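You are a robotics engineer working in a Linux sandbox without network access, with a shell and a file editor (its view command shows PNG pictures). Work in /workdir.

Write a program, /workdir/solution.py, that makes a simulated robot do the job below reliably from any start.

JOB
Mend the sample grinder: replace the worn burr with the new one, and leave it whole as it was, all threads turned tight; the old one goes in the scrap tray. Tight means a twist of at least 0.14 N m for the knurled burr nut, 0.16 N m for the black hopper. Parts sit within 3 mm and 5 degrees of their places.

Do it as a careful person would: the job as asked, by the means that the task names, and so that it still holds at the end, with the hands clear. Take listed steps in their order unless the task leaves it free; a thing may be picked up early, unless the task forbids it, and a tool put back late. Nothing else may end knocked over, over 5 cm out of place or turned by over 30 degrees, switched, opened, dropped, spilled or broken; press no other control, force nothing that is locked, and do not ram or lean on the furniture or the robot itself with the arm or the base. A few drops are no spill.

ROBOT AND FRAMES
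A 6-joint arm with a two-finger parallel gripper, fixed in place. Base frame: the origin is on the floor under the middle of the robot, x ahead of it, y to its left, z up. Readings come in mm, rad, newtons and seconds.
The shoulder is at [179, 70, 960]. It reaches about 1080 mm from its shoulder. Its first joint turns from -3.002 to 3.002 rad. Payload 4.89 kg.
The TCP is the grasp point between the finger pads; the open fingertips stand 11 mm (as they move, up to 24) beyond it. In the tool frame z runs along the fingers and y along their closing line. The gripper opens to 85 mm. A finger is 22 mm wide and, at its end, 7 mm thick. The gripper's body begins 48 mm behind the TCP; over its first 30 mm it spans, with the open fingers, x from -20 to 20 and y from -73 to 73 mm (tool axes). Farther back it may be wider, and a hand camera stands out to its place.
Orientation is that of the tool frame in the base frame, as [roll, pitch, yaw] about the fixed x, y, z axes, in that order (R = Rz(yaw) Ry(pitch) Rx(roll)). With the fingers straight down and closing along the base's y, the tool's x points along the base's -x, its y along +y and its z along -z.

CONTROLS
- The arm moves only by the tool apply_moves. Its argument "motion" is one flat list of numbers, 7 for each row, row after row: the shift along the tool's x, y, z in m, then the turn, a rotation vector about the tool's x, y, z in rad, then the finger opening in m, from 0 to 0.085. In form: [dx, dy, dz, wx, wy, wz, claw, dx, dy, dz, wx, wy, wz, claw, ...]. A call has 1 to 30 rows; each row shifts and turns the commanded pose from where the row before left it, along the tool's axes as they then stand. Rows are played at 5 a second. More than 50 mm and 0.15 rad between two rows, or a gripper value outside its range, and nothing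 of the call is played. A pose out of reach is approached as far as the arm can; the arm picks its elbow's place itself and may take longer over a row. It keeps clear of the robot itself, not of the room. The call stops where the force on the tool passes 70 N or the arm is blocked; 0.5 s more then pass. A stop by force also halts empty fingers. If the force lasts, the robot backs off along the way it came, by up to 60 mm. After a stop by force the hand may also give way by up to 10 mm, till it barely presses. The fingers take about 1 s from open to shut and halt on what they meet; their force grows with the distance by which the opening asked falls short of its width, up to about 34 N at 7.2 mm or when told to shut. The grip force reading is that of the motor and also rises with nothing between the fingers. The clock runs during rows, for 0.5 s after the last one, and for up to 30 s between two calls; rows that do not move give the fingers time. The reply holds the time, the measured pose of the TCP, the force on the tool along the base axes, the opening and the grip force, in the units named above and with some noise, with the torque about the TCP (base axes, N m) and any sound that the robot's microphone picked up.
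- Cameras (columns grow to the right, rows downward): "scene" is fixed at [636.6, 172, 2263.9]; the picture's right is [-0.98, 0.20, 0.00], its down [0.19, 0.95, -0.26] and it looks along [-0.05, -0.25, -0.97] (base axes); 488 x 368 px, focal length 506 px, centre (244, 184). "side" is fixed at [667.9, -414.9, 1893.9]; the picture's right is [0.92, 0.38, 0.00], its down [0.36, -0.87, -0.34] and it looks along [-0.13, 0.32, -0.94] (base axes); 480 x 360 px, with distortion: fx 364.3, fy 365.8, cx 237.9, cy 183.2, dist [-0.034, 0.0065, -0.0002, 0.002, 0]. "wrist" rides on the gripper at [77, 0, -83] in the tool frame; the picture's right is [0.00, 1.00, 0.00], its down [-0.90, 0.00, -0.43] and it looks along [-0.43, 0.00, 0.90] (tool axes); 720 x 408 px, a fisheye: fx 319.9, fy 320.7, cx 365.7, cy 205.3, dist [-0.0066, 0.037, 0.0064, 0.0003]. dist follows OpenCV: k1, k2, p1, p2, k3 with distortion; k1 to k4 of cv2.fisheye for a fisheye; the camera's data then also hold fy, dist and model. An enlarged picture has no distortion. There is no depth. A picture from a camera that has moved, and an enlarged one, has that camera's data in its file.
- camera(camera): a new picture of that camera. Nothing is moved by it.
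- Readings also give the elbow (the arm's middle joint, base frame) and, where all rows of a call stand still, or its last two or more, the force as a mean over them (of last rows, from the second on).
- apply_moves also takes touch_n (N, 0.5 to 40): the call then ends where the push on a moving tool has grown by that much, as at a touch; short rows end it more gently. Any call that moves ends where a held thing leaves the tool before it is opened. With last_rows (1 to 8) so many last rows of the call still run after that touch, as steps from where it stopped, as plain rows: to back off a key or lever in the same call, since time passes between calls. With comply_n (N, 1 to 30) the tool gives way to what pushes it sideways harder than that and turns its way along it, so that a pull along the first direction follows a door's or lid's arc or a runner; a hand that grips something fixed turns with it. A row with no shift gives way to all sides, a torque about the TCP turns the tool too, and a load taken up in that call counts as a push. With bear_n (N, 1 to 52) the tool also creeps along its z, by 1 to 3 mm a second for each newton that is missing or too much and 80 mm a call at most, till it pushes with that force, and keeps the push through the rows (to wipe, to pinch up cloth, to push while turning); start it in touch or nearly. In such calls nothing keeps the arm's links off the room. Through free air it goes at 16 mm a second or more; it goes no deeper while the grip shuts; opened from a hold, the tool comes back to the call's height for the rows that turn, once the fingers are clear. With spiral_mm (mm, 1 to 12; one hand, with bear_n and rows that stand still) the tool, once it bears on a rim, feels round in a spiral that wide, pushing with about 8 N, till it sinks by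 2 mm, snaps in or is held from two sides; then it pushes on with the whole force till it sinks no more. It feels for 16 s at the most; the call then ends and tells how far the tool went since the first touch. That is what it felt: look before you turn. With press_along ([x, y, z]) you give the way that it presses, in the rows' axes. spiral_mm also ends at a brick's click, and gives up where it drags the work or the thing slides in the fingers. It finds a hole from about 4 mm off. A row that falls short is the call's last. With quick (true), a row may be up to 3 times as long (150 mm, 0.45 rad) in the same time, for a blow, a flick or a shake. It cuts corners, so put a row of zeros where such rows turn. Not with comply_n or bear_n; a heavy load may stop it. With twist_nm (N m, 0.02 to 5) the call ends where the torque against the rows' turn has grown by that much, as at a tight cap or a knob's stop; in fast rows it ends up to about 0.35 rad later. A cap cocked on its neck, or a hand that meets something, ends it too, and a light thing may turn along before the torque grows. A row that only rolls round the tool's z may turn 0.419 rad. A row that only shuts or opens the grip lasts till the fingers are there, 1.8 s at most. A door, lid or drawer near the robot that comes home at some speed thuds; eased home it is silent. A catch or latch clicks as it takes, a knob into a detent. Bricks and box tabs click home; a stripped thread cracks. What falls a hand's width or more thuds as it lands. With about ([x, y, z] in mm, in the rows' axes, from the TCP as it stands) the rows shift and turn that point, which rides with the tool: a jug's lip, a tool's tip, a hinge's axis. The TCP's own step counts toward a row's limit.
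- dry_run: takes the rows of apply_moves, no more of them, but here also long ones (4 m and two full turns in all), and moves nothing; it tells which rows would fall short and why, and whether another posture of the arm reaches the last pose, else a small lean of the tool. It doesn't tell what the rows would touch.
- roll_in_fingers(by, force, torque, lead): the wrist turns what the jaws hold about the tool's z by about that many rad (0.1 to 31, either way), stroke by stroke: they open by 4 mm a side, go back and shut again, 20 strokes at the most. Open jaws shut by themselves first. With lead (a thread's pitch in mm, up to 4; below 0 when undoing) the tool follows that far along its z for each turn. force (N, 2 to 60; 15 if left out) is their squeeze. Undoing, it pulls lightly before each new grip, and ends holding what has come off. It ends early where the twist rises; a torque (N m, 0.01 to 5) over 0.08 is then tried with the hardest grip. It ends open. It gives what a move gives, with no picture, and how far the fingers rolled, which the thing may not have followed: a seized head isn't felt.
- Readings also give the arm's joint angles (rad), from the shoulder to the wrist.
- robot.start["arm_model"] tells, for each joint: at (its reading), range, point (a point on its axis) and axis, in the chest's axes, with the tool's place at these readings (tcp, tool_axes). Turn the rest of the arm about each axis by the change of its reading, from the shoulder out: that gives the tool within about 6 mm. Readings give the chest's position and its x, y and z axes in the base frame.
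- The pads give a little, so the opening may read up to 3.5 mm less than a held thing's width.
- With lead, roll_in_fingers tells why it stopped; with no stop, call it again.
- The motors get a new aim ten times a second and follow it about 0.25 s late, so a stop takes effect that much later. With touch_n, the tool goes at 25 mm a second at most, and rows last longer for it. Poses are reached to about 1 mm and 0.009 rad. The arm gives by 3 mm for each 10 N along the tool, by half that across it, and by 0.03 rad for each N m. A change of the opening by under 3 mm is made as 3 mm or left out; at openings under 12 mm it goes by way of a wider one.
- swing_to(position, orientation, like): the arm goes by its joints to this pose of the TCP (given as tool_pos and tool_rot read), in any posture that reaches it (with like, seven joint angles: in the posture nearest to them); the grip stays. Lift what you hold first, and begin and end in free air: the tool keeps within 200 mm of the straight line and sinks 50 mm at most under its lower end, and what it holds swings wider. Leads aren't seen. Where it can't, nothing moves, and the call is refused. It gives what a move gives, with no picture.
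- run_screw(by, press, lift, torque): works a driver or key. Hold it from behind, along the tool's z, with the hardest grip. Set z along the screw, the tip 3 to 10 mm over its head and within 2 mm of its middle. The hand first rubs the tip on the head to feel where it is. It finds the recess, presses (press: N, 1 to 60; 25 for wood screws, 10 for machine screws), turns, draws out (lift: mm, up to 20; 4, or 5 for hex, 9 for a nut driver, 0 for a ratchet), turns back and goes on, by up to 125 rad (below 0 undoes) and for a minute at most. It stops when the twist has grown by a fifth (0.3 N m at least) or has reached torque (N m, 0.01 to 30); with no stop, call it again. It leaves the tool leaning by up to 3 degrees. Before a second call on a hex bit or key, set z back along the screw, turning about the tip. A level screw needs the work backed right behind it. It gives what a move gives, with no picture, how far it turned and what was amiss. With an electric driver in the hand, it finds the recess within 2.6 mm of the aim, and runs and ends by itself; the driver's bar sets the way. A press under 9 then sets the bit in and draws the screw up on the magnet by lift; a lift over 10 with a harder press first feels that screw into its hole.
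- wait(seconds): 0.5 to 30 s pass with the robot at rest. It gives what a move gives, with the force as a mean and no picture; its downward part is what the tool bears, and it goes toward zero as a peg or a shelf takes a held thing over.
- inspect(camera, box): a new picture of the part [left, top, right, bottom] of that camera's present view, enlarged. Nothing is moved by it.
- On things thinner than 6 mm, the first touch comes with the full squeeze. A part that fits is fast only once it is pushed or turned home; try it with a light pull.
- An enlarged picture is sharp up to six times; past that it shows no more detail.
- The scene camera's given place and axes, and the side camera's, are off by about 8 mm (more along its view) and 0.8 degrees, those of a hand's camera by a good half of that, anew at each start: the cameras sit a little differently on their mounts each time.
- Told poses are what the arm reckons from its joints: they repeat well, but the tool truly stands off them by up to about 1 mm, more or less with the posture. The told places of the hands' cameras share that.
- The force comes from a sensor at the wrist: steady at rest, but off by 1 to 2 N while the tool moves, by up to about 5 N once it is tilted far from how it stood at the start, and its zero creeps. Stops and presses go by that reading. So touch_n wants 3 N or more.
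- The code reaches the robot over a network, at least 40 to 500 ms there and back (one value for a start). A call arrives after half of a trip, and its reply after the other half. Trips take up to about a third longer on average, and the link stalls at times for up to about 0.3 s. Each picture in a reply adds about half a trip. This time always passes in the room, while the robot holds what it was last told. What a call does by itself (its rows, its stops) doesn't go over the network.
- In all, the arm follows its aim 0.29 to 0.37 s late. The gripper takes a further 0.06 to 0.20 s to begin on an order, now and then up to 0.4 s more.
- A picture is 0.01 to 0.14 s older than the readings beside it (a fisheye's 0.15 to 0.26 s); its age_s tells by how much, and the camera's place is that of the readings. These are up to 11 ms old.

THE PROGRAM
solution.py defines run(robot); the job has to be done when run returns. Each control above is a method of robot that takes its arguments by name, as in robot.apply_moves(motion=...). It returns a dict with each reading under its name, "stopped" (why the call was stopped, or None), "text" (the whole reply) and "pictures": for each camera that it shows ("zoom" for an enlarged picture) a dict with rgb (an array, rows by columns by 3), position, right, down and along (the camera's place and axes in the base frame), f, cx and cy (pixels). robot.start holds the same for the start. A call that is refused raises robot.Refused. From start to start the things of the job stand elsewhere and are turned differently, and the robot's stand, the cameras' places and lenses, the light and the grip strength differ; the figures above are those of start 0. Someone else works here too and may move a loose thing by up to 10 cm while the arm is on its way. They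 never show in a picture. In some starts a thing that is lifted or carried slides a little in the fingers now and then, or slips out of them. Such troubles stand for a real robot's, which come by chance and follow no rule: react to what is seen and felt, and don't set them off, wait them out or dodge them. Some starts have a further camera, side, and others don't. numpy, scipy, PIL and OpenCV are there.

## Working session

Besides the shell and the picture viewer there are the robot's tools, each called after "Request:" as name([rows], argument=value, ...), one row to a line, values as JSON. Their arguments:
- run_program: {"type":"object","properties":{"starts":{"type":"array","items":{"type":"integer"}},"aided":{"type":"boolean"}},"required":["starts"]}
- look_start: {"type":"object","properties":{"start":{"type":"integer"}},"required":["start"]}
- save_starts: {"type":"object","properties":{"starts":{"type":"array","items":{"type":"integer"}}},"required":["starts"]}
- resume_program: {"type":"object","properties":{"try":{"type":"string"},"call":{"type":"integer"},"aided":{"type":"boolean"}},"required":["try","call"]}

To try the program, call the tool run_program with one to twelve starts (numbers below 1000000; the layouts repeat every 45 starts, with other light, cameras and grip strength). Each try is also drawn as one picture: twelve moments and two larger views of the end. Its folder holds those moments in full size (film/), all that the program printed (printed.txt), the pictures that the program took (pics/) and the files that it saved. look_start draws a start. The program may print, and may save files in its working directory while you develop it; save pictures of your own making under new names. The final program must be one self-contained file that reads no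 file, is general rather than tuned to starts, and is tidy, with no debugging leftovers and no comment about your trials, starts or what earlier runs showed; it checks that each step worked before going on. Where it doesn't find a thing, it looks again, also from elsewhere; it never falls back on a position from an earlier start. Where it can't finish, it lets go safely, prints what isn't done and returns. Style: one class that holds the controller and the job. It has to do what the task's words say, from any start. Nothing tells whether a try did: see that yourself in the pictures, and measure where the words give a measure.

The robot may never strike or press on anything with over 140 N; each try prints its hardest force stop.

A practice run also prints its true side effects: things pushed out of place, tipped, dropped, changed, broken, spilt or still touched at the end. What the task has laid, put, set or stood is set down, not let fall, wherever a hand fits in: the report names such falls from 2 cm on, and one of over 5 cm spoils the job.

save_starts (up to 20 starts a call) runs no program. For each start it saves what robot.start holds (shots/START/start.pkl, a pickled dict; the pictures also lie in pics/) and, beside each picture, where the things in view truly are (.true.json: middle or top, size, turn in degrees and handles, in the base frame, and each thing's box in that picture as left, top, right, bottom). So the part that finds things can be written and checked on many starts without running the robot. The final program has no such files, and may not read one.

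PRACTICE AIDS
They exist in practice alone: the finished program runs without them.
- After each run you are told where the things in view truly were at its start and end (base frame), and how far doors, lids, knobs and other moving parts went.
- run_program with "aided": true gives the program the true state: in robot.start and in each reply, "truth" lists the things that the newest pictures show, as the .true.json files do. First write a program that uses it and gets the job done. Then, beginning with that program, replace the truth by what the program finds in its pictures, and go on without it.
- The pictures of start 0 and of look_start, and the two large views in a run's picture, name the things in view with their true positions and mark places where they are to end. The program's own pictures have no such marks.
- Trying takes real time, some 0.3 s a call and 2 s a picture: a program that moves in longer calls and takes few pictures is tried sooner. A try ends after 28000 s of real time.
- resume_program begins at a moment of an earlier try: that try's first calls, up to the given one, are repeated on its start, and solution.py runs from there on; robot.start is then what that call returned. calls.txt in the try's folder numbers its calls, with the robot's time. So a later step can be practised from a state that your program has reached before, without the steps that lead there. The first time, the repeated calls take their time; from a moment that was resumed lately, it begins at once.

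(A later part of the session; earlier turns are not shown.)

```bash
cd /workdir && sed -n 520,1080p dev/main.py
```

```text
        for width, free in zip((1.4, 1.2, 1., .9), (3, 5, 5, 5) if free_tilt else (3, 3, 3)):
            rays, found = self.rim_rays(view, rims, centre, normal, width)
            if len(rays) < 60:
                return centre, normal, 0.
            fit = least_squares(misfit, state[:free], loss='cauchy', f_scale=tolerance,
                                x_scale=[1, 1, 1, .02, .02][:free])
            state[:free] = fit.x
            centre, normal = state[:3].copy(), self.unit(np.r_[state[3:], 1])
        return centre, normal, found * np.mean(np.abs(fit.fun) < tolerance)

    def colour_fits(self, view, name, centre, normal, glare_passes=True):
        """Whether a face is brass, red, rust or steel as it should be, judged against the wood."""
        if self.wood is None or name in ('hopper', 'neck'):
            return True
        ring = Rotation.from_rotvec(self.swing(UP, normal)).apply(self.circle(np.mean(PARTS[name].radii), 0, 24))
        rgb = self.sample(view, centre + ring[None])[0][0]
        if np.median(rgb[:, :2]) > 250:
            return glare_passes
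        red, yellow, _ = (self.hue(rgb) - self.wood).T
        return {'nut': np.percentile(yellow - red, 80) > .25,
                'ring': np.percentile(red - yellow, 70) > .3,
                'worn burr': np.median(red) > .12 and np.median(yellow - red) < .25,
                'new burr': np.median(red + yellow) < -.1}[name]

    def measure(self, name, foot, search=8., lifts=(0,), normals=(UP,), free_tilt=False, on_shaft=False):
        """Measure a part near a guess in an enlarged picture. Returns None if it is not there.

        The lifts are other heights to try: straight up for a held part, else along the line of sight.
        """
        part = PARTS[name]
        radius = part.radii[0]
        radii = (radius,) if on_shaft else part.radii
        held = name == self.held
        guess = foot + part.height * normals[0]
        view = self.close_up(guess + held * np.mean(lifts) * UP, radius + max(search, 6) + 2 + held * np.ptp(lifts) / 3)
        if view is None:
            return None
        origin = self.camera_pose(view)[0]
        options = []
        for lift in lifts:
            middle = guess + lift * (UP if held else (origin - guess) / (origin - guess)[2])
            for normal in normals:
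                points = self.grid(middle, radius + search + 2, .4 + .004 * radius, normal)
                score = self.roundness(view, radii, points) * (np.linalg.norm(points - middle, axis=-1) <= search)
                options.append((score.max(), points[np.unravel_index(score.argmax(), score.shape)], normal))
        rims = [(rim, 0, held and rim == radius) for rim in radii]
        if held and name == 'nut':
            rims.append((radius, part.height, False))
        fits = [(roundness, *self.fit_face(view, rims, centre, normal, free_tilt))
                for roundness, centre, normal in sorted(options, key=lambda option: -option[0])[:5 if held else 1]]
        roundness, centre, normal, quality = max(fits, key=lambda fit: fit[3] + .5 * fit[0])
        self.note(name, roundness, quality, view, centre, normal)
        clear = roundness > .36 and quality > .56 if on_shaft else roundness > .45 and quality > (.86 if held else .7)
        if not (clear and self.colour_fits(view, name, centre, normal)):
            return None
        return Record(foot=centre - part.height * normal, normal=normal, centre=centre, quality=quality,
                      view=view, origin=origin)

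    def note(self, *a):
        pass

    def levelled(self, name, sight, height):
        """A measured part's foot, given how high over the bench that is."""
        ray = sight.centre - sight.origin
        top = self.bench + height + PARTS[name].height
        return self.on_bench(sight.origin + ray * (top - sight.origin[2]) / ray[2], height)

    def spot_faces(self, view, name, foot, search):
        """Likely feet of a part, at the given foot's height, in a plain picture."""
        part = PARTS[name]
        top = foot + part.height * UP
        points = self.grid(top, search + max(part.radii), .8)
        score = self.roundness(view, part.radii, points)
        return [point - part.height * UP for point in self.peaks(score, points, 3, 15, .45)]

    def vantage(self, target, twist, in_tool):
        """A pose clear of obstacles from which the target lies at a given place in the tool's frame, or farther."""
        for twist in sorted(np.r_[twist, np.linspace(-2.8, 2.8, 8)], key=lambda other: abs(other - twist)):
            rotation = self.orient(self.heading(target) + twist)
            for extra in range(0, 260, 20):
                offset = np.array(in_tool, float) + extra * UP
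                pose = self.within_reach(target - rotation @ offset, rotation, offset)
                if self.gaps(*pose).min() > 12:
                    return pose
        raise InterruptedError('there is no clear place to look from')

    # ---- Toppled parts

    def sketch(self, name, normal, foot, origin, flatten, size):
        """The edges that a part shows to a camera, in a square about its middle."""
        part = PARTS[name]
        rims = foot + self.rims(name, normal, 24)
        patches = [np.vstack(pair) for pair in zip(rims, rims[1:])]
        end, radii = -1, part.radii
        if (origin - rims.mean((0, 1))) @ normal < 0:
            patches, end, radii = patches[::-1], 0, (part.outer, part.bore)
        middle = rims[end].mean(0)
        if (origin - middle) @ (middle - rims.mean((0, 1))) > 0:
            patches += [middle + (rims[end] - middle) * radius / radii[0] for radius in radii]
        canvas = np.zeros((size, size), np.uint8)
        for index, patch in enumerate(patches):
            pixels = flatten(patch) - flatten(foot + part.height / 2 * normal) + size // 2
            outline = cv2.convexHull((8 * pixels).astype(np.int32))
            cv2.fillConvexPoly(canvas, outline, 50 + 50 * (index % 2), cv2.LINE_AA, 3)
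        return self.edges(canvas.astype(np.float32) / 50)

    def match_lies(self, views, name, near, search, floors, normals):
        """For each normal, the place at which a part best explains the edges in several views.

        The part's lowest point is on one of the floors. Poses in which it can rest by itself are favoured.
        """
        part = PARTS[name]
        step = np.hypot(part.height, 2 * part.outer) / 48
        points = self.grid(self.on_bench(near, np.mean(floors) + part.outer), search + 50 * step, step)
        cameras = [(self.camera_pose(view)[0], self.seen_edges(view, points)) for view in views]
        lies = []
        for normal in normals:
            foot = self.on_bench(near, -self.rims(name, normal, 24)[..., 2].min())
            middles = np.vstack([self.grid(foot + (floor + part.height / 2 * normal[2]) * UP, search, step)
                                 for floor in floors])
            feet = middles - part.height / 2 * normal
            scores = []
            for origin, edges in cameras:
                def flatten(spots):
                    rays = spots - origin
                    hits = origin + rays * (points[0, 0, 2] - origin[2]) / rays[..., 2:]
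                    return (hits - points[0, 0])[..., :2] / step

                pattern = self.sketch(name, normal, feet.mean((0, 1)), origin, flatten, 81)
                score = cv2.dilate(self.agreement(edges, pattern), np.ones((3, 3)))
                score = score / np.sqrt(np.abs(pattern).sum() * 500)
                scores.append(cv2.remap(score, flatten(middles).astype(np.float32), None, cv2.INTER_LINEAR))
            score = np.mean(scores, 0) * self.vacant(middles, name, 0)
            if name == 'nut' or 'burr' in name and abs(normal[2]) < .97:
                # The shaft is in the way there, and the circles around it would pass for the part.
                score *= np.linalg.norm((middles - self.axis)[..., :2], axis=-1) > 14
            resting = np.abs(np.cos([0, part.lying, np.pi]) - normal[2]).min() < .002
            lies.append(Record(score=score.max() + .08 * resting, normal=normal,
                               foot=feet.reshape(-1, 3)[score.argmax()].copy()))
        return sorted(lies, key=lambda lie: -lie.score)

    def find_lie(self, views, name, near, floors):
        """The pose of a part near a place that agrees best with several views."""
        part = PARTS[name]

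        def normals(count):
            return np.vstack([self.circle(np.sin(tilt), np.cos(tilt), int(count * np.sin(tilt)) + 1)
                              for tilt in np.r_[np.linspace(0, np.pi, 13), part.lying]])

        fine = normals(71.9)
        lies = [self.match_lies(views, name, self.middle(name, lie), 5, floors, fine[fine @ lie.normal > .96])[0]
                for lie in self.match_lies(views, name, near, 30 + part.outer, floors, normals(29.9))[:4]]
        if name == 'ring':
            lies = [self.checked_ring(views, lie) for lie in lies]
        return max(lies, key=lambda lie: lie.score)

    @staticmethod
    def middle(name, lie):
        return lie.foot + PARTS[name].height / 2 * lie.normal

    @staticmethod
    def reverse(name, lie):
        return Record(**dict(vars(lie), foot=lie.foot + PARTS[name].height * lie.normal, normal=-lie.normal))

    def checked_ring(self, views, lie):
        """Judge the ring's pose by colour: both its ends are red, its foot is lined with red and its top with steel."""
        spokes = Rotation.from_rotvec(self.swing(UP, lie.normal)).apply(self.circle(19.5, 0, 36))
        red_ends = upside_down = 0
        for view in views:
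            toward = self.unit(self.camera_pose(view)[0] - self.middle('ring', lie))
            facing = toward @ lie.normal
            end = lie.foot + (facing > 0) * PARTS['ring'].height * lie.normal
            lining = end + spokes[np.argsort(spokes @ toward)[:9]]
            red, yellow, _ = (self.hue(self.sample(view, lining[None])[0][0]) - self.wood).T
            red_ends += self.colour_fits(view, 'ring', end, lie.normal, glare_passes=False)
            upside_down += facing * (np.median(red - yellow) - .35)
        lie.score *= red_ends >= 2
        return self.reverse('ring', lie) if upside_down > 0 else lie

    def examine(self, name, near, floors=range(0, 11, 2)):
        """Look from four sides at a place where a part may lie in any pose, and in doubt from four more.

        Returns its foot and normal, or None.
        """
        part = PARTS[name]
        views = []
        for twists, offset, least in (((-2.35, -.8, .8, 2.35), -60, part.likeness + .12),
                                      ((-2.8, -1.5, 0., 1.5), -25, part.likeness)):
            middle = self.on_bench(near, np.mean(floors) + part.outer)
            for twist in sorted(twists, reverse=bool(self.twist() > 0)):
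                self.travel(*self.vantage(middle, twist + .2 * (self.retries % 3), (offset, 0, 100 + part.outer)))
                views.append(self.close_up(middle, 2 * part.outer + 45) or self.snapshot())
            lie = self.find_lie(views, name, near, floors)
            self.note_lie(name, near, floors, views, lie)
            if not part.likeness - .06 < lie.score < least:
                break
            near = self.middle(name, lie)
        return lie if lie.score > least else None

    def note_lie(self, *a):
        pass

    def in_sight(self, view, points, name):
        """Which points a camera sees past the other parts, and past the hopper where it stood at first."""
        rays = self.camera_pose(view)[0] - points
        others = [(PARTS[other], foot) for other, foot in self.places.items() if other != name]
        free = np.ones(points.shape[:-1], bool)
        for part, foot in others + [(PARTS['hopper'], self.on_bench(self.axis, PARTS['hopper'].seat))]:
            for height in np.linspace(0, part.height, 5):
                crossings = points + rays * (foot[2] + height - points[..., 2:]) / rays[..., 2:]
                free &= np.linalg.norm((crossings - foot)[..., :2], axis=-1) > part.outer + 8
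        return free

    def changes(self, name):
        """Places where the bench has another colour than at first, other than those of the known things."""
        part = PARTS[name]
        points = self.grid(self.on_bench(self.axis, part.outer), 480, 3)
        differences = []
        for before in self.first_views:
            self.travel(*before['pose'])
            (old, seen), (new, _) = (self.sample(view, points) for view in (before, self.snapshot()))
            change = cv2.GaussianBlur(self.hue(new) - self.hue(old), (0, 0), 1) * [1, 1, .15]
            change = np.linalg.norm(change, axis=-1) * seen * self.in_sight(before, points, name)
            differences.append(cv2.GaussianBlur(change, (0, 0), part.outer / 6))
        score = np.sort(differences, 0)[-3:-1].mean(0) * self.accessible(points) * self.vacant(points, name, 10)
        return [self.on_bench(point) for point in self.peaks(score, points, 5, 45, .04)]

    def toppled_grasp(self, name, lie):
        """The grasp on a toppled part that keeps clear and lets the hand turn it most nearly upright.

        A small part that lies against something is taken by its ends, just to get it into the open.
        """
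        part = PARTS[name]
        heights = lie.foot[2] + self.rims(name, lie.normal, 24)[..., 2]
        level = np.hypot(*lie.normal[:2])
        off_middle = max(part.height / 6, 11 - part.height / 2) * level * (part.thread > 0)
        waist = self.middle(name, lie) + off_middle * lie.normal
        grasps = []
        for twist in np.linspace(-2.95, 2.95, 40):
            for lean in [(0, 0), (0, .3), (0, -.3), (.25, 0), (-.25, 0), (.5, 0), (-.5, 0)]:
                rotation = self.leaning(waist, twist, lean)
                x, y, z = lie.normal @ rotation
                tilt = np.arctan2(x, -z)
                if abs(y) < .17:
                    point, depth, width, claw = waist, 13 + 17 * level, part.width, min(2 * part.outer + 14, 85)
                    cost = 3000 * abs(tilt - np.clip(tilt, *LEANS)) + 20000 * y ** 2
                elif abs(y) > .92 and part.height < 60:
                    point, depth, width, claw = self.middle(name, lie), 6, part.height, part.height + 22
                    cost = 4000 + 20000 * x ** 2 + 3000 * z ** 2
                else:
                    continue
                height = max(heights.min() + 26, heights.max() - depth) + 3 * abs(lean[1]) + .6 * width * abs(lean[0])
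                pose = np.r_[point[:2], height - 16] - 16 * rotation[:, 2], rotation
                cost += 600 * abs(lean[0]) + 300 * abs(lean[1]) + self.awkwardness(pose, claw, name)
                grasps.append(Record(cost=cost, pose=pose, width=width, claw=claw))
        return min(grasps, key=lambda grasp: grasp.cost)

    def shove(self, name, lie):
        """Push a toppled part along its own axis toward the roomier side, with shut fingers."""
        part = PARTS[name]
< truncated lines 262-272 >
... options.append((3 * cramped + sum(self.awkwardness(pose, 0, name) for pose in poses), poses))
        start, _, end = min(options, key=lambda option: option[0])[1]
        self.claw = 0.
        self.travel(start[0] - (2 * part.outer + 20) * start[1][:, 2], start[1])
        if not self.feel(*start, 5.):
            self.feel(*end, 8.)
            self.places[name] = self.on_bench(middle + self.aim[0] - start[0])
        self.glide((self.aim[0] - (2 * part.outer + 20) * start[1][:, 2], start[1]), pace=15.)

    def turn_over(self, name, lie):
        """Pick up a toppled part and lay it down more nearly upright; or shove it, where grasps have failed."""
        middle = self.middle(name, lie)
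        others = [miss for miss in self.misses if np.linalg.norm((miss[0] - middle)[:2]) > 40]
        if len(self.misses) - len(others) >= 2 and abs(lie.normal[2]) < .5 and not self.at_grinder(middle):
            self.misses = others
            return self.shove(name, lie)
        grasp = self.toppled_grasp(name, lie)
        position, rotation = grasp.pose
        if grasp.width != PARTS[name].width:
            self.rule_out(self.on_bench(middle))
        self.claw = grasp.claw
        self.grasp(name, position, rotation, 45, grasp.width)
        normal = lie.normal @ rotation
        normal = rotation @ self.unit(normal * [1, abs(normal[1]) > .5, 1])
        self.take_hold(name, middle - PARTS[name].height / 2 * normal, normal)
        self.rise(25)
        return self.lay_down()

    def lay_down(self):
        """Turn the held part as far toward upright as the hand can lean, and let it settle on a free spot.

        A part that is held by its ends needs room there for a grasp across it.
        """
        name = self.held
        x, y, z = self.hold.normal
        by_ends = abs(y) > .5
        lean = 0. if by_ends else np.clip(np.arctan2(x, -z), *LEANS)
        options = []
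        for rank, spot in enumerate(self.free_spots(name)):
            for twist in np.linspace(-2.8, 2.8, 21):
                rotation = self.leaning(spot, twist, (0, lean))
                rims = self.hold.rims @ rotation.T
                pose = spot - np.r_[rims[:, :2].mean(0), rims[:, 2].min()], rotation
                cost = self.awkwardness(pose, self.claw + 25, name) + 40 * rank
                if by_ends:
                    across = pose[0], self.leaning(spot, twist - np.copysign(np.pi / 2, y), (0, 0))
                    cost += self.awkwardness(across, PARTS[name].width + 14, name)
                options.append((cost, pose, spot))
        _, (position, rotation), spot = min(options, key=lambda option: option[0])
        self.travel(position + 26 * UP, rotation)
        if not self.feel(position - 12 * UP, rotation) or self.aim[0][2] > position[2] + 17:
            self.rule_out(spot)
            raise InterruptedError(f'the {name} could not be laid down')
        self.release(name)
        self.places[name] = self.spots[name] = spot
        self.fallen.add(name)
        if name == 'nut':
            self.nut_normal = rotation @ self.hold.normal
        self.glide((self.aim[0] - 20 * rotation[:, 2] + 10 * UP, rotation), pace=8.)
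        self.rise(2 * PARTS[name].outer + 25)

    # ---- The bench

    @staticmethod
    def hue(rgb):
        """Redness, yellowness and brightness on a logarithmic scale."""
        red, green, blue = np.moveaxis(np.log(rgb + 6), -1, 0)
        return np.stack([red - green, green - blue, red], -1)

    def wood_colour(self, view):
        points = self.grid(self.axis, 300, 4)
        rgb, seen = self.sample(view, points)
        hue = self.hue(rgb)[seen & (np.linalg.norm(points - self.axis, axis=-1) > 90)]
        hue = hue[hue[:, 2] > np.percentile(hue[:, 2], 90) - .9]
        warmth = hue[:, 0] + hue[:, 1]
        return np.median(hue[np.abs(warmth - np.percentile(warmth, 85)) < .12], 0)

    def woodiness(self, views, points, glare=0.):
        """How much each point looks like bare bench in at least one of the views (0 to 1)."""
        best = 0
        for view in views:
            rgb, seen = self.sample(view, points)
            red, yellow, bright = np.moveaxis(self.hue(rgb) - self.wood, -1, 0)
            paleness = np.maximum(-(red + yellow) - glare * np.clip(2.5 * bright + .25, 0, 1), red + yellow)
            darkness = np.minimum(bright + .7, 0)
            unlike = np.linalg.norm([np.maximum(paleness, 0) / .27, (red - yellow) / .25, darkness / .45], axis=0)
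            best = np.maximum(best, np.clip(1.5 - unlike, 0, 1) * seen)
        return best.astype(np.float32)

    def match_pattern(self, points, reach, angles, rate):
        """The best pose of a pattern. rate scores every place, given the pattern's axes and a grid in these."""
        offsets = self.grid(0, reach, points[0, 1, 0] - points[0, 0, 0])
        best = Record(score=-np.inf)
        for angle in angles:
            axes = Rotation.from_rotvec(angle * UP).as_matrix()
            score = rate(axes, *np.moveaxis(offsets @ axes, -1, 0)[:2])
            if score.max() > best.score:
                centre = points[np.unravel_index(score.argmax(), score.shape)]
                best = Record(score=score.max(), centre=centre, axes=axes)
        return best

    @staticmethod
    def mean_over(layer, mask):
        return cv2.filter2D(layer, -1, (mask / mask.sum()).astype(np.float32), borderType=cv2.BORDER_CONSTANT)

    def spot_tray(self, views, centre, search):
        """The tray: a rectangular rim with wood around it and none inside."""
        points = self.grid(self.on_bench(centre, TRAY.height), search + 80, 2.5)
        wood = self.woodiness(views, points)
        edges = [self.seen_edges(view, points) for view in views]

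        def rate(axes, x, y):
            x, y = np.abs(x) - TRAY.length / 2, np.abs(y) - TRAY.width / 2
            outside = np.maximum(x, y)
            rim = np.exp(-.5 * (outside / 2.5) ** 2)
            pattern = rim / rim.sum() * np.sign(x - y) * complex(*axes[:2, 0]) ** 2
            outline = np.sort([self.agreement(layer, pattern) for layer in edges], 0)[-2:].mean(0)
            return outline + .4 * (self.mean_over(wood, np.abs(outside - 10) < 6) - self.mean_over(wood, outside < 0))

        tray = self.match_pattern(points, 85, np.arange(0, np.pi, .1), rate)
        self.note('tray', tray.score)
        return tray if tray.score > .86 else None

    def spot_card(self, views):
        """The front edge of the instruction card, which stands like a tent and faces the grinder."""
        points = self.grid(self.axis, 480, 6)
        wood = self.woodiness(views, points)
        samples = [self.sample(view, points) for view in views]
        bright = np.max([self.hue(rgb)[..., 2] * seen for rgb, seen in samples], 0)
        paper = ((1 - wood) * np.clip(2.5 * (bright - self.wood[2]) + 1.5, 0, 1)).astype(np.float32)

        def rate(axes, x, y):
            along, behind, _ = np.moveaxis((self.axis - points) @ axes, -1, 0)
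            middle, ends = np.abs(x) <= 205, np.abs(np.abs(x) - 230) <= 15
            score = (self.mean_over(wood, middle & (np.abs(y + 10) <= 10))
                     + self.mean_over(paper, middle & (np.abs(y - 10) <= 10))
                     + self.mean_over(paper, middle & (np.abs(y - 60) <= 40)) / 2
                     - self.mean_over(paper, ends & (np.abs(y - 10) <= 10)) / 3)
            return score * (np.abs(along) < 260) * (behind < -50)

        card = self.match_pattern(points, 260, np.arange(0, 2 * np.pi, .04), rate)
        return card if card.score > 1.2 else None

    def spot_loose(self, views, name):
        """Likely feet of a part anywhere on the bench: where two views show its face at the same place."""
        part = PARTS[name]
        points = self.grid(self.on_bench(self.axis, part.height), 480, 1.3)
        score = np.sort([self.roundness(view, part.radii, points) for view in views], 0)[-2:].mean(0)
        return [self.on_bench(point) for point in self.peaks(score * self.accessible(points), points, 4, 30, .45)]

    def accessible(self, points):
        """Which points are within reach on the bench, and neither under the card nor behind it."""
        free = (np.linalg.norm((points - self.base)[..., :2], axis=-1) < 1000) & (self.inland(points) > -15)
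        if self.card is not None:
            along, behind, _ = np.moveaxis((points - self.card.centre) @ self.card.axes, -1, 0)
            free &= behind < np.where(np.abs(along) < 215, 0, 70)
        return free

    def inland(self, points):
        """How far points are from the edge of the bench."""
        return -(points[..., :2] @ self.chart.edges[:, :2].T + self.chart.edges[:, 2]).max(-1)

    def vacant(self, points, name, margin):
        """Which points are not taken by another part that is known to be on the bench."""
        free = np.ones(points.shape[:-1], bool)
        for other, foot in self.places.items():
            if other != name:
                free &= np.linalg.norm((points - foot)[..., :2], axis=-1) > PARTS[other].outer + margin
        return free

    def survey(self, stations):
        """Plain pictures of the bench from high up; a station is an offset from the grinder and a twist."""
        views = []
        for x, y, twist in stations:
            self.travel(*self.vantage(self.axis + [x, y, 0], twist, (20, 0, 340)))
            views.append(self.snapshot())
        return views

    def chart_bench(self, views):
        """Map the bench's edges, and how far each point is from anything that is not bare wood."""
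        points = self.grid(self.axis, 480, 4)
        _, patches = cv2.connectedComponents((cv2.medianBlur(self.woodiness(views, points), 3) > .95).astype(np.uint8))
        bare = (patches > 0) & (np.bincount(patches.ravel())[patches] > 900)
        room = 4 * cv2.distanceTransform(np.pad(bare, 1).astype(np.uint8), cv2.DIST_L2, 5)[1:-1, 1:-1]
        corners = [points[room > 20][:, None] + self.circle(20, 0), self.axis + self.circle(60, 0)]
        if self.card is not None:
            corners.append(self.card.centre + [[-200, 400, 0], [200, 400, 0]] @ self.card.axes.T)
        outline = ConvexHull(np.vstack([group.reshape(-1, 3) for group in corners])[:, :2])
        self.chart = Record(points=points[::3, ::3].reshape(-1, 3), room=room[::3, ::3].ravel(),
                            edges=outline.equations)

    def wide_survey(self):
        return self.survey([(-150, 120, -1.5), (-150, -40, 1.), (180, -40, 1.), (180, 120, -1.5)])

    def find_tray(self):
        """Look at the tray where it was, and over the whole bench if it is not there."""
        for attempt, twist in enumerate((0., 1.3, -1.3, 0.)):
            if self.tray is None or attempt >= 2:
                self.tray = self.spot_tray(self.wide_survey(), self.axis, 420) or self.tray
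            if self.tray is not None:
                tray = self.spot_tray([self.look_down(self.tray.centre, twist, (25, 0, 170))], self.tray.centre, 130)
                if tray is not None:
                    self.tray = tray
                    return
        raise RuntimeError('the scrap tray was not found')

    def look_down(self, target, twist, in_tool):
        """A plain picture from above, which also serves to keep track of the parts."""
        self.travel(*self.vantage(target, twist, in_tool))
        view = self.snapshot()
        self.track_parts(view)
        return view

    def track_parts(self, view):
        """Note the new place of each part on the bench that a picture shows to have been moved."""
        for name, foot in self.places.items():
            if name in self.fallen or self.at_grinder(foot) or self.off_tray(foot) < 0:
                continue
            guesses = self.spot_faces(view, name, self.on_bench(foot), 130)
            shifts = [np.linalg.norm((guess - foot)[:2]) for guess in guesses]
            if min(shifts, default=0) > 8:
                moved = self.confirm(name, [guess for guess, shift in zip(guesses, shifts) if shift < 130
                                            and self.vacant(guess, name, 0) and not self.at_grinder(guess)])
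                if moved is not None:
                    self.places[name], self.bumps = moved, []

    def confirm(self, name, guesses):
        """The measured foot of a part that stands on the bench at one of the guesses, or None."""
        for guess in guesses:
            sight = self.measure(name, guess) if self.accessible(guess) else None
            if sight is not None and sight.quality > .8 and -8 < sight.foot[2] - self.bench < 13:
                return self.standing(name, sight)
        return None

    def look_for(self, name, near):
        """Look from above for a part that stands on the bench near a place. Returns its foot and normal, or None."""
        view = self.look_down(self.on_bench(near, PARTS[name].height), 0., (20, 0, 160))
        foot = self.confirm(name, self.spot_faces(view, name, self.on_bench(near), 130))
        return None if foot is None else Record(foot=foot, normal=UP, score=1.)

    def standing(self, name, sight):
        """A measured part's foot: on the bench, unless it is clearly on top of something."""
        height = sight.foot[2] - self.bench
        return self.levelled(name, sight, height if height > 5 else 0)

    def locate(self, name):
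        """A loose part's foot and normal, or None: sought where it was, where the bench has changed, then anywhere.

        A doubtful match counts only if no better one turns up.
        """
        lies = []

        def places():
            if name in self.places:
                yield self.places[name]
            yield from self.changes(name)
            if not lies:
                yield from self.spot_loose(self.wide_survey(), name)

        for place in places():
            lie = self.look_for(name, place)
            if name in self.fallen and lie is not None:
                lie = self.examine(name, lie.foot)
            lie = lie or self.examine(name, place)
            if lie is not None:
                lies.append(lie)
                if lie.score > PARTS[name].likeness + .06:
                    break
        if not lies:
            return None
        lie = max(lies, key=lambda lie: lie.score)
        if name == 'nut' and lie.normal @ self.nut_normal < 0:
            lie = self.reverse(name, lie)
        self.places[name] = np.r_[self.middle(name, lie)[:2], lie.foot[2]]
        return lie

    def find_loose(self, name):
        """Find a part on the bench, and stand it up if it has toppled."""
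        for _ in range(6):
            self.claw = 85.
            lie = self.locate(name)
            if lie is None:
                self.lose(name, self.axis)
                raise InterruptedError(f'the {name} was not found on the bench')
            if lie.normal[2] > .95:
                return
            self.turn_over(name, lie)
        raise InterruptedError(f'the {name} does not stand up')

    def room(self, name, points):
```

```bash
cd /workdir && sed -n 1080,1667p dev/main.py
```

```text
    def room(self, name, points):
        """How far a part at each point would be from the tray, the grinder and the other parts."""
        room = self.off_tray(points) - 8
        for x, y, radius, height in self.obstacles(name):
            room = np.minimum(room, np.hypot(points[..., 0] - x, points[..., 1] - y) - radius - .15 * height)
        return room - PARTS[name].outer

    def free_spots(self, name):
        """Places to put a part aside, the best first: roomy, near the grinder and far from the bench's edges."""
        points = self.chart.points
        room = np.minimum(self.chart.room - PARTS[name].outer, self.room(name, points))
        reach = np.linalg.norm((points - self.base)[:, :2], axis=1)
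        score = (np.minimum(room, 40) - .15 * np.linalg.norm(points - self.axis, axis=1)
                 + .3 * np.minimum(self.inland(points), 260) - .3 * np.maximum(reach - 740, 0))
        score[(room < 5) | (reach > 820) | ~self.accessible(points)] = -np.inf
        spots = self.peaks(score, points, 14, 30, -np.inf)
        if not spots:
            raise RuntimeError(f'there is no room for the {name}')
        merit = [score[np.linalg.norm(points - spot, axis=1).argmin()]
                 - np.sqrt(self.best_grasp(name, spot, 0., (0,))[0]) for spot in spots]
        return [spots[index] for index in np.argsort(merit)[::-1]]

    def rule_out(self, spot):
        self.chart.room[np.linalg.norm(self.chart.points - spot, axis=1) < 50] = 0

    def find_spot(self, name):
        """Reserve for a part a spot that is seen to be bare, or else the one that looks most so."""
        radius = PARTS[name].outer + 8
        looks = []
        for twist in (0., 1.5):
            for spot in self.free_spots(name)[:4]:
                points = self.grid(spot, radius + 8, 2)
                wood = self.woodiness([self.look_down(spot, twist, (45, 0, 180))], points, glare=.4)
                bare = np.percentile(cv2.blur(wood, (9, 9))[np.linalg.norm(points - spot, axis=-1) < radius], 2)
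                self.note('bare', bare)
                looks.append((bare - (self.room(name, spot) < 5), spot))
                merit, self.spots[name] = max(looks, key=lambda look: look[0])
                if merit > .6:
                    return

    # ---- The grinder

    def spot_grinders(self, view):
        """Likely places of the grinder: a dark hopper on a light body over a dark plate."""
        origin, axes = self.camera_pose(view)
        points = self.grid(origin + axes[2] * (self.bench - origin[2]) / axes[2, 2], 500, 6)
        level = cv2.GaussianBlur(np.log(view['rgb'].mean(-1) + 2), (0, 0), .7)
        low, high = np.percentile(level, [3, 97])
        view = dict(view, level=np.clip((level - low) / (high - low), 0, 1).astype(np.float32))
        toward = self.unit((origin - points) * [1, 1, 0])

        def light(offsets):
            return np.array([self.sample(view, points + offset, 'level')[0] for offset in offsets])

        hopper = light(np.vstack([self.circle(22, height) for height in (150, 185, 218)])).mean(0)
        body = light([47 * (np.cos(angle) * toward + np.sin(angle) * np.cross(UP, toward)) + height * UP
                      for angle in np.linspace(-1.4, 1.4, 7) for height in (105, 125)]).mean(0)
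        rim = light(self.circle(88, 8, 24))
        plate = np.mean([np.roll(rim, shift, 0) for shift in (-2, -1, 1, 2)], 0).min(0)
        score = (1.5 * body - hopper - .5 * plate) * self.sample(view, points + 130 * UP)[1]
        score[np.linalg.norm(points - self.base, axis=-1) > 950] = 0
        return self.peaks(score, points, 2, 70, .5)

    def find_grinder(self):
        """Find the grinder with the fixed cameras and confirm it by the nut inside the hopper."""
        nut = PARTS['nut']
        cameras = [camera for camera in ('scene', 'side') if camera in self.robot.start['pictures']]
        self.rise(max(self.bench + 340 - self.aim[0][2], 0), 40)
        for twist in (0., 1.5, -1.5):
            for camera in cameras + ['wrist']:
                for place in self.spot_grinders(self.snapshot(camera)):
                    self.travel(*self.vantage(self.on_bench(place, nut.seat), twist, (65, 0, 175)))
                    for guess in self.spot_faces(self.snapshot(), 'nut', self.on_bench(place, nut.seat), 70):
                        sight = self.measure('nut', guess, lifts=range(-45, 46, 15))
                        if sight is not None and abs(sight.foot[2] - guess[2]) < 60:
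                            self.bench = sight.foot[2] - nut.seat
                            self.axis = self.on_bench(sight.foot)
                            return
        raise RuntimeError('the grinder was not found')

    def calibrate(self, sights, nut_top, certainty):
        """Solve for the wrist camera's true mount and the nut's place from several sights of the nut."""
        def misfit(state):
            errors = [state[:6] / [5, 5, 12, .01, .01, .01], [(state[8] - nut_top) / certainty, (state[9] - 1) / .01]]
            for view, seen in sights:
                origin, axes = self.camera_pose(view, state[:6])
                expected = axes @ (state[6:9] - origin)
                distance = np.linalg.norm(expected)
                errors += [(expected - self.unit(seen) * distance) / .15, [distance - state[9] * np.linalg.norm(seen)]]
            return np.concatenate(errors)

        start = np.r_[self.mount, self.axis[:2], nut_top, 1]
        scales = [1, 1, 1, .005, .005, .005, 1, 1, 1, .01]
        state = least_squares(misfit, start, loss='soft_l1', f_scale=2, x_scale=scales).x
        self.mount = state[:6]
        self.bench = state[8] - PARTS['nut'].seat - PARTS['nut'].height
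        self.axis = self.on_bench(state[6:9])
        return np.median(np.abs(misfit(state)[8:]))

    def study_grinder(self):
        """Circle over the grinder to calibrate the camera, and touch the hopper for the heights.

        Returns the plain pictures of the bench that were taken on the way.
        """
        nut, hopper = PARTS['nut'], PARTS['hopper']
        sights, views = [], []
        self.claw = 85.
        for twist, in_tool in ((2.35, (40, 0, 185)), (.8, (60, 45, 185)), (-.8, (45, 0, 185)), (-2.35, (60, -45, 185)),
                               (-2.35, (35, 0, 95)), (-.8, (80, 0, 90)), (.8, (35, 0, 90))):
            foot = self.on_bench(self.axis, nut.seat)
            self.travel(*self.vantage(foot + nut.height * UP, twist, in_tool))
            if len(views) < 4:
                views.append(self.snapshot())
            sight = self.measure('nut', foot, 14, (-12, 0, 12))
            if sight is not None:
                sights.append((sight.view, self.camera_pose(sight.view)[1] @ (sight.centre - sight.origin)))
                self.calibrate(sights, foot[2] + nut.height, 15)
        if len(sights) < 5:
            raise InterruptedError('the nut was not seen from enough sides')
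        rim = hopper.seat + hopper.height
        self.claw = 50.
        rotation = self.orient(self.heading(self.axis))
        self.travel(self.on_bench(self.axis, rim + 48), rotation)
        if not self.feel(self.on_bench(self.axis, rim - 10), rotation, 3.5):
            raise InterruptedError("the hopper's rim was not felt")
        position, rotation = self.tool_pose()
        rim_height = position[2] - 20.7 * np.linalg.norm(rotation[2, 2]) - 11 * np.hypot(*rotation[:2, 2])
        self.rise(15)
        if self.calibrate(sights, rim_height - rim + nut.seat + nut.height, .2) > 2:
            raise InterruptedError('the sights of the nut do not agree')
        return views

    def look_at_grinder(self, twist=None):
        """Measure the grinder's axis afresh."""
        name = 'nut' if 'nut' in self.stack else 'neck'
        part = PARTS[name]
        distance = self.headroom() - part.seat
        first = self.twist() if twist is None else twist
        for twist, extra in ((first, 0), (first, 90), (first - np.copysign(1.6, first), 90)):
            foot = self.on_bench(self.axis, part.seat)
            view = self.look_down(foot, twist, (66, 0, distance + extra))
            for guess in self.spot_faces(view, name, foot, 130) if extra else [foot]:
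                sight = self.measure(name, guess)
                if sight is not None and abs(sight.foot[2] - foot[2]) < 12:
                    self.axis = self.on_bench(self.levelled(name, sight, part.seat))
                    return
        raise InterruptedError('the grinder was not seen')

    def look_on_grinder(self, name):
        """The height of a part's foot if it is on the grinder's axis, else None; and whether it is home."""
        part = PARTS[name]
        foot = self.on_bench(self.axis, part.seat)
        top = max(self.stack_height(), part.seat + part.height + 12)
        wide, on_shaft = part.outer > 20, 'burr' in name
        first, height = self.twist(), None
        for twist in (first, first - np.copysign(1.4, first)):
            self.travel(*self.vantage(foot, twist, (30, 0, top - part.seat + 36)))
            sight = self.measure(name, foot, 2.5, free_tilt=wide, on_shaft=on_shaft)
            if (sight is not None and abs(sight.foot[2] - foot[2]) < (2.7 if wide else 6)
                    and sight.normal[2] > np.cos(.06)
                    and np.linalg.norm((self.levelled(name, sight, part.seat) - foot)[:2]) < 2):
                return part.seat, True
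            # The bare shaft's collar would pass for a burr that sits too high.
            sight = None if on_shaft else self.measure(name, foot, 10, (0, 6, 12, 24, 36), free_tilt=wide)
            if (sight is not None and -6 < sight.foot[2] - foot[2] < 60
                    and np.linalg.norm((sight.foot - foot)[:2]) < .4 * part.outer):
                height = max(sight.foot[2] - self.bench, part.seat)
        return height, False

    # ---- Handling

    def grasp_pose(self, name, foot, twist, lean=0.):
        rotation = self.leaning(foot, twist, (0, lean))
        tips = foot + (PARTS[name].grip - 22 + 12 * abs(np.sin(lean))) * UP
        return tips - (22 - 8 * abs(np.sin(lean))) * rotation[:, 2], rotation

    def awkwardness(self, pose, claw, ignore):
        """The cost of a pose that is near the things around, folds the arm up, is out of reach or has failed before."""
        last, _, _, normal = self.wrist_joints(*pose)
        folded = min(np.hypot(*(last - self.base)[:2]) - 330, 0) ** 2 + 600 * (pose[1][:, 2] @ normal) ** 4
        failed = sum((pose[1][:, 1] @ rotation[:, 1]) ** 8 + np.exp(-4 * np.sum((pose[1] - rotation) ** 2))
                     for position, rotation in self.misses if np.linalg.norm(pose[0] - position) < 30)
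        return (self.crowding(*pose, claw, ignore) + folded + 6000 * failed
                + 40000 * np.linalg.norm(self.within_reach(*pose)[1] - pose[1]))

    def best_grasp(self, name, foot, handy, leans=(0, .08, -.08, .16, -.16, .3, -.3)):
        """The cost and pose of the grasp that keeps best clear of the things around, near a handy twist."""
        options = []
        for twist in np.linspace(-2.8, 2.8, 15):
            for lean in leans:
                pose = self.grasp_pose(name, foot, twist, lean)
                cost = self.awkwardness(pose, PARTS[name].width + 16, name)
                options.append((cost + 15 * (twist - handy) ** 2 + 3000 * abs(lean), pose))
        return min(options, key=lambda option: option[0])

    def take_hold(self, name, foot, normal=UP):
        """Note that a part in the given pose now goes with the tool."""
        position, rotation = self.tool_pose()
        rims = foot + self.rims(name, normal).reshape(-1, 3)
        self.held, self.hold = name, Record(foot=(foot - position) @ rotation, normal=normal @ rotation,
                                            rims=(rims - position) @ rotation)
        self.places.pop(name, None)
        self.stack.pop(name, None)
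        self.fallen.discard(name)

    def look_in_hand(self):
        """Measure how the part really sits between the fingers, slid or tilted. Returns whether it was seen."""
        position, rotation = self.tool_pose()
        foot, normal = position + rotation @ self.hold.foot, rotation @ self.hold.normal
        tilted = [Rotation.from_rotvec(angle * rotation[:, 1]).apply(normal)
                  for angle in (0, .12, -.12, .24, -.24, .36, -.36)]
        sight = self.measure(self.held, foot, 6, range(6, -SLIDE - 2, -2), tilted, True)
        if sight is None:
            return False
        sight = self.measure(self.held, sight.foot, 4, (0,), [sight.normal], True) or sight
        # The distance is the least certain part of a sight, so a small change of height is hardly a slide.
        ray, sunk = sight.centre - sight.origin, foot[2] - sight.foot[2]
        self.take_hold(self.held, sight.foot + (abs(sunk) < 2) * .6 * sunk * ray / ray[2], sight.normal)
        return True

    def carry_pose(self, foot, twist):
        """The tool's pose that has the held part upright with its foot at the given place."""
        rotation = self.orient(self.heading(foot) + twist)
        rotation = Rotation.from_rotvec(self.swing(rotation @ self.hold.normal, UP)).as_matrix() @ rotation
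        return foot - rotation @ self.hold.foot, rotation

    def held_foot(self):
        position, rotation = self.tool_pose()
        return position + rotation @ self.hold.foot

    def grasp(self, name, position, rotation, distance, width=None):
        """Bring the open fingers around a loose part, feeling their way along the last stretch, and grip it."""
        while self.gaps(position - distance * rotation[:, 2], rotation, ignore=name).min() < 3 and distance < 220:
            distance += 20
        self.travel(position - distance * rotation[:, 2], rotation)
        try:
            if self.feel(position, rotation, 5.) and np.linalg.norm(self.aim[0] - position) > 11:
                raise InterruptedError(f'the fingers met something on their way to the {name}')
            self.grip(name, width)
        except InterruptedError:
            self.misses.append((position, rotation))
            raise

    def pick(self, name):
        """Pick up a part from the bench."""
        part = PARTS[name]
        self.find_loose(name)
        foot = self.places[name]
        position, rotation = self.best_grasp(name, foot - part.sink * UP, (.8, -.8, 2., -2.)[self.retries % 4])[1]
        self.claw = min(part.width + 20, 85)
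        distance = part.height - part.grip + part.sink + 38
        self.travel(position - distance * rotation[:, 2], rotation)
        sight = self.measure(name, foot, 12)
        if sight is None:
            raise InterruptedError(f'the {name} is no longer where it was')
        self.places[name] = self.standing(name, sight)
        self.spots.setdefault(name, self.places[name])
        self.grasp(name, position + self.places[name] - foot, rotation, distance)
        self.take_hold(name, self.places[name])
        self.rise(20)

    def set_down(self, foot, twist, slack=7):
        """Lower the held part onto a level place and let go. Returns False if it lands on something else."""
        name = self.held
        self.travel(*self.carry_pose(foot + SLIDE * UP, twist))
        self.look_in_hand()
        touched = self.feel(*self.carry_pose(foot - 8 * UP, twist))
        if self.held_foot()[2] > foot[2] + slack:
            self.look_in_hand()
        landed = self.held_foot()
        if not touched or landed[2] > foot[2] + slack:
            self.rise(35)
            return False
        self.release(name)
        self.places[name] = np.r_[landed[:2], foot[2]]
        self.rise(PARTS[name].height - PARTS[name].grip + 40, 25)
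        return True

    def put_aside(self):
        """Stand the held part on its spot, or on another if that is taken."""
        name = self.held
        for slack in (7, 15, 40):
            if name not in self.spots or self.room(name, self.spots[name]) < 5:
                self.find_spot(name)
            spot = self.spots[name]
            pose = self.best_grasp(name, spot, self.twist(), (0,))[1]
            if self.set_down(spot, self.yaw_and_lean(*pose)[0] - self.heading(spot), slack):
                return
            self.rule_out(self.spots.pop(name))
        raise InterruptedError(f'the {name} could not be set down')

    def put_in_tray(self):
        foot = self.on_bench(self.tray.centre, TRAY.floor)
        twists = np.linspace(-2.4, 2.4, 17)
        poses = [self.within_reach(*self.carry_pose(foot, twist)) for twist in twists]
        costs = [self.crowding(*pose, 50) + 15 * (twist - self.twist()) ** 2 for twist, pose in zip(twists, poses)]
        if not self.set_down(foot, twists[np.argmin(costs)]):
            raise InterruptedError('the worn burr did not reach the floor of the tray')

    def lies_in_tray(self, name):
        self.claw = 85.
        self.find_tray()
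        floor = self.on_bench(self.tray.centre, TRAY.floor)
        sight = self.measure(name, floor, 45)
        lie = Record(foot=self.levelled(name, sight, TRAY.floor), normal=UP) if sight else self.examine(name, floor)
        if lie is None:
            return False
        middle = self.middle(name, lie)
        self.places[name] = self.on_bench(middle, TRAY.floor)
        return self.off_tray(middle) < -8 and middle[2] < floor[2] + 20

    # ---- Threads and fits

    def reach_for(self, name, twist):
        """Bring the open fingers around a part on the grinder and grip it."""
        part = PARTS[name]
        position, rotation = self.grasp_pose(name, self.on_bench(self.axis, self.stack[name]), twist)
        self.claw = part.width + 18
        self.travel(self.on_bench(position, self.stack_height() + 34), rotation)
        if self.feel(position, rotation, 5.) and self.aim[0][2] > position[2] + 3:
            raise InterruptedError(f'the fingers met something on their way to the {name}')
        self.grip(name)

    def wind_back(self, name, twist):
        """Let go of a part on its thread and turn the open fingers back, centred on the axis."""
        self.release(name)
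        self.roll(self.twist() - twist)
        self.glide(self.grasp_pose(name, self.on_bench(self.axis, self.stack[name]), twist))

    def regrip(self, name, twist):
        self.wind_back(name, twist)
        self.grip(name)

    def turn(self, name, angle, pace=.4, **options):
        """Turn a gripped part on its thread and keep track of its height. Returns the reason for a stop."""
        part = PARTS[name]
        before = self.twist()
        stopped = self.roll(angle, part.pitch, pace, **options)
        height = self.stack[name] + (self.twist() - before) * part.pitch / (2 * np.pi)
        self.stack[name] = np.clip(height, part.seat, part.seat + part.thread + .5)
        return stopped

    def unscrew(self, name):
        """Turn a gripped part until a light pull lifts it."""
        part = PARTS[name]
        for _ in range(int(part.thread / part.pitch * np.pi / STROKE) + 7):
            self.turn(name, -2 * STROKE, twist_nm=.45)
            if self.stack[name] > part.seat + part.thread and not self.feel(self.aim[0] + 7 * UP, self.aim[1], 5.):
                return
            self.regrip(name, -STROKE)
        raise InterruptedError(f'the {name} does not come off')

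    def tighten(self, name):
        """Turn a seated part in small steps to its torque. Returns the most that two readings in a row showed."""
        part = PARTS[name]
        self.wind_back(name, 1.)
        zero = np.mean([self.robot.wait(seconds=.5)['ft_torque'][2] for _ in range(3)])
        self.grip(name)
        last = reached = firm_steps = 0
        for _ in range(32):
            self.roll(np.clip(.75 * (part.torque - max(last, reached)), .03, .07))
            torque = self.reading['ft_torque'][2] - zero
            self.note('torque', torque)
            last, reached = torque, max(reached, min(last, torque))
            firm_steps += torque > part.tight + .04
            if reached >= part.torque or firm_steps > 6:
                break
        return reached

    def screw_on(self, name):
        """Run a gripped part down its thread and tighten it. Fingers that slip early get further passes."""
        part = PARTS[name]
        torques = []
        for _ in range(int(part.thread / part.pitch * np.pi / STROKE) + 7):
            near = self.stack[name] - part.seat < part.pitch + 1
            if self.turn(name, self.twist() + STROKE, .15 if near else .35, twist_nm=.08):
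                self.note('stop at', self.stack[name] - part.seat)
                if self.stack[name] - part.seat > 2.5:
                    self.regrip(name, 1.)
                    if self.turn(name, 1., .08, twist_nm=.1):
                        raise InterruptedError(f'the {name} binds before it is home')
                else:
                    torques.append(self.tighten(name))
                    if max(torques) >= part.tight + .045 * (len(torques) < 3):
                        return
            self.regrip(name, STROKE)
        raise InterruptedError(f'the {name} does not come tight')

    def insert(self, name, twist):
        """Lower the held part over the shaft until it rests on its seat or on the start of its thread."""
        part = PARTS[name]
        position, rotation = self.carry_pose(self.on_bench(self.axis, part.seat - 4), twist)
        self.glide(self.carry_pose(self.on_bench(self.axis, self.stack_height() + 4), twist), pace=5., rest=1)
        searches = 0
        for _ in range(14):
            before = self.held_foot()[2]
            self.feel(position, rotation)
            if self.held_foot()[2] < self.bench + part.seat + part.thread + part.sink + 1.8:
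                return
            if before - self.held_foot()[2] < .7:
                searches += 1
                if searches > 2:
                    break
                self.play(self.pause(4), bear_n=8, spiral_mm=2 * searches + 1)
                self.aim = self.tool_pose()[0], self.aim[1]
            position = np.r_[(self.tool_pose()[0] + .12 * np.array(self.reading['contact_force']))[:2], position[2]]
        raise InterruptedError(f'the {name} does not go on')

    # ---- The job

    def prepare(self):
        """Find the grinder, the tray, the new burr and room to put parts aside."""
        self.find_grinder()
        views = self.study_grinder()
        self.claw = 85.
        views += self.survey([(170, 60, 0.), (-130, 90, 0.)])
        self.first_views = views
        self.wood = np.median([self.wood_colour(view) for view in views], 0)
        self.card = self.spot_card(views) or self.spot_card(views + self.wide_survey())
        self.tray = self.spot_tray(views, self.axis, 420) or self.tray
        self.chart_bench(views)
        if self.tray is None:
            self.find_tray()
        for place in self.spot_loose(views, 'new burr'):
            lie = self.look_for('new burr', place)
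            if lie is not None:
                self.places['new burr'] = lie.foot
                return
        self.find_loose('new burr')

    def lift_off(self, name):
        """Take a part off the grinder."""
        part = PARTS[name]
        twist = -STROKE if part.thread else 0.
        try:
            self.look_at_grinder(twist)
            self.reach_for(name, twist)
            if part.thread:
                self.unscrew(name)
        except InterruptedError:
            self.lose(name, self.axis)
            raise
        self.take_hold(name, self.tool_pose()[0] - part.grip * UP)
        self.rise(max(self.bench + self.stack_height() + SLIDE - self.held_foot()[2], 3), 10)

    def search_grinder(self, name):
        """Seek a part that was lost over the grinder: on its axis, on the bench, and last askew on its top."""
        self.claw = 85.
        height, _ = self.look_on_grinder(name)
        if height is None:
            if self.locate(name) is not None:
                return
            lie = self.examine(name, self.axis, range(141 if 'burr' in name else 132, 183, 3))
            if lie is None:
                raise InterruptedError(f'the {name} was not found')
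            if lie.normal[2] < .97 or np.hypot(*(lie.foot - self.axis)[:2]) > 4:
                return self.turn_over(name, lie)
            height = max(lie.foot[2] - self.bench, PARTS[name].seat)
        self.stack[name] = height
        del self.places[name]

    def fetch(self, name):
        """Get a part into the hand from wherever it is."""
        if self.held and self.held_askew():
            self.lay_down()
        if name in self.places and self.at_grinder(self.places[name]):
            self.search_grinder(name)
        if name in self.stack:
            self.lift_off(name)
        elif self.held != name:
            self.pick(name)
        if name == 'nut':
            self.nut_normal = UP

    def remove(self, name):
        if name not in self.spots:
            self.find_spot(name)
        self.fetch(name)
        self.put_aside()

    def discard(self, name):
        if name in self.places and self.lies_in_tray(name):
            return
        self.find_tray()
        self.fetch(name)
        self.put_in_tray()
        if not self.lies_in_tray(name):
            raise InterruptedError(f'the {name} was not seen in the tray')

    def held_within(self, offset, tilt):
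        """Whether the held part is no farther off the tool's axis and tilted no more than given."""
        x, y, z = self.hold.foot
        return np.hypot(x, y) < offset and -self.hold.normal[2] > np.cos(tilt) and -6 < z - PARTS[self.held].grip < 9

    def held_askew(self):
        return -self.hold.normal[2] < np.cos(.4)

    def fit(self, name):
        part = PARTS[name]
        if self.held or not self.retries:
            self.look_at_grinder()
        self.fetch(name)
        twist = max(self.twist(), 0.) if part.thread else self.twist()
        self.travel(*self.carry_pose(self.on_bench(self.axis, self.stack_height() + SLIDE), twist))
        if not (self.look_in_hand() and self.held_within(9, .3)):
            self.put_aside()
            raise InterruptedError(f'the {name} sat badly in the fingers')
        self.insert(name, twist)
        if name == 'nut' and self.held_foot()[2] < self.bench + part.seat + 3:
            # Both ends of the nut look alike, but only its foot takes the thread.
            self.rise(24, 8)
            self.nut_normal = -UP
            self.put_aside()
            raise InterruptedError('the nut is upside down')
        self.stack[name] = self.held_foot()[2] - self.bench
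        centred = self.held_within(1.3, .025)
        self.held = None
        if part.thread:
            if not centred:
                self.regrip(name, STROKE)
            self.screw_on(name)
        elif part.sink:
            self.rise(max(self.bench + part.seat + part.grip + .5 - self.aim[0][2], 0))
        self.release(name)
        self.rise(45, 20)
        height, home = self.look_on_grinder(name)
        if height is None:
            self.lose(name, self.axis)
        else:
            self.stack[name] = height
        if not home:
            raise InterruptedError(f'the {name} does not sit well')

    def draw_back(self):
        self.travel(*self.vantage(self.axis, self.twist(), (65, 0, self.stack_height() + 110)))

    def clear_hand(self):
        """After a mishap, open empty fingers and lift the tool clear."""
        if not self.held:
            self.set_claw(min(self.reading['opening'] + 20, 85))
        self.rise(max(self.bench + self.headroom() - self.aim[0][2], 5))

    def let_go(self):
        """Leave a held part on the bench, or else on whatever is below it, and lift the open hand clear."""
        with suppress(*self.troubles):
            if self.held:
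                self.clear_hand()
                if self.held_askew():
                    self.lay_down()
                else:
                    self.put_aside()
        with suppress(*self.troubles):
            if self.held:
                self.feel(self.on_bench(self.aim[0]), self.aim[1])
                self.release(self.held)
        with suppress(*self.troubles):
            self.clear_hand()

    def attempt(self, step, *arguments):
        self.bumps = []
        for self.retries in range(ATTEMPTS):
            try:
                if self.retries:
                    self.clear_hand()
                    self.track_parts(self.snapshot())
                return step(*arguments)
            except InterruptedError as trouble:
                print(f'Setback: {trouble}.')
        raise RuntimeError('a step failed again and again')

    def run(self):
        steps = [('find the things', self.prepare)]
        steps += [(f'take off the {name}', self.remove, name) for name in ('hopper', 'ring', 'nut')]
        steps += [('put the worn burr in the tray', self.discard, 'worn burr')]
        steps += [(f'fit the {name}', self.fit, name) for name in ('new burr', 'nut', 'ring', 'hopper')]
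        steps += [('check the tray', self.discard, 'worn burr'), ('draw back', self.draw_back)]
        try:
            while steps:
                self.attempt(*steps[0][1:])
                steps.pop(0)
            print('The grinder is mended.')
        except self.troubles as trouble:
            print(f'Giving up: {trouble}. Not done: {", ".join(step[0] for step in steps)}.')
        self.let_go()


def run(robot):
    GrinderMender(robot).run()
```

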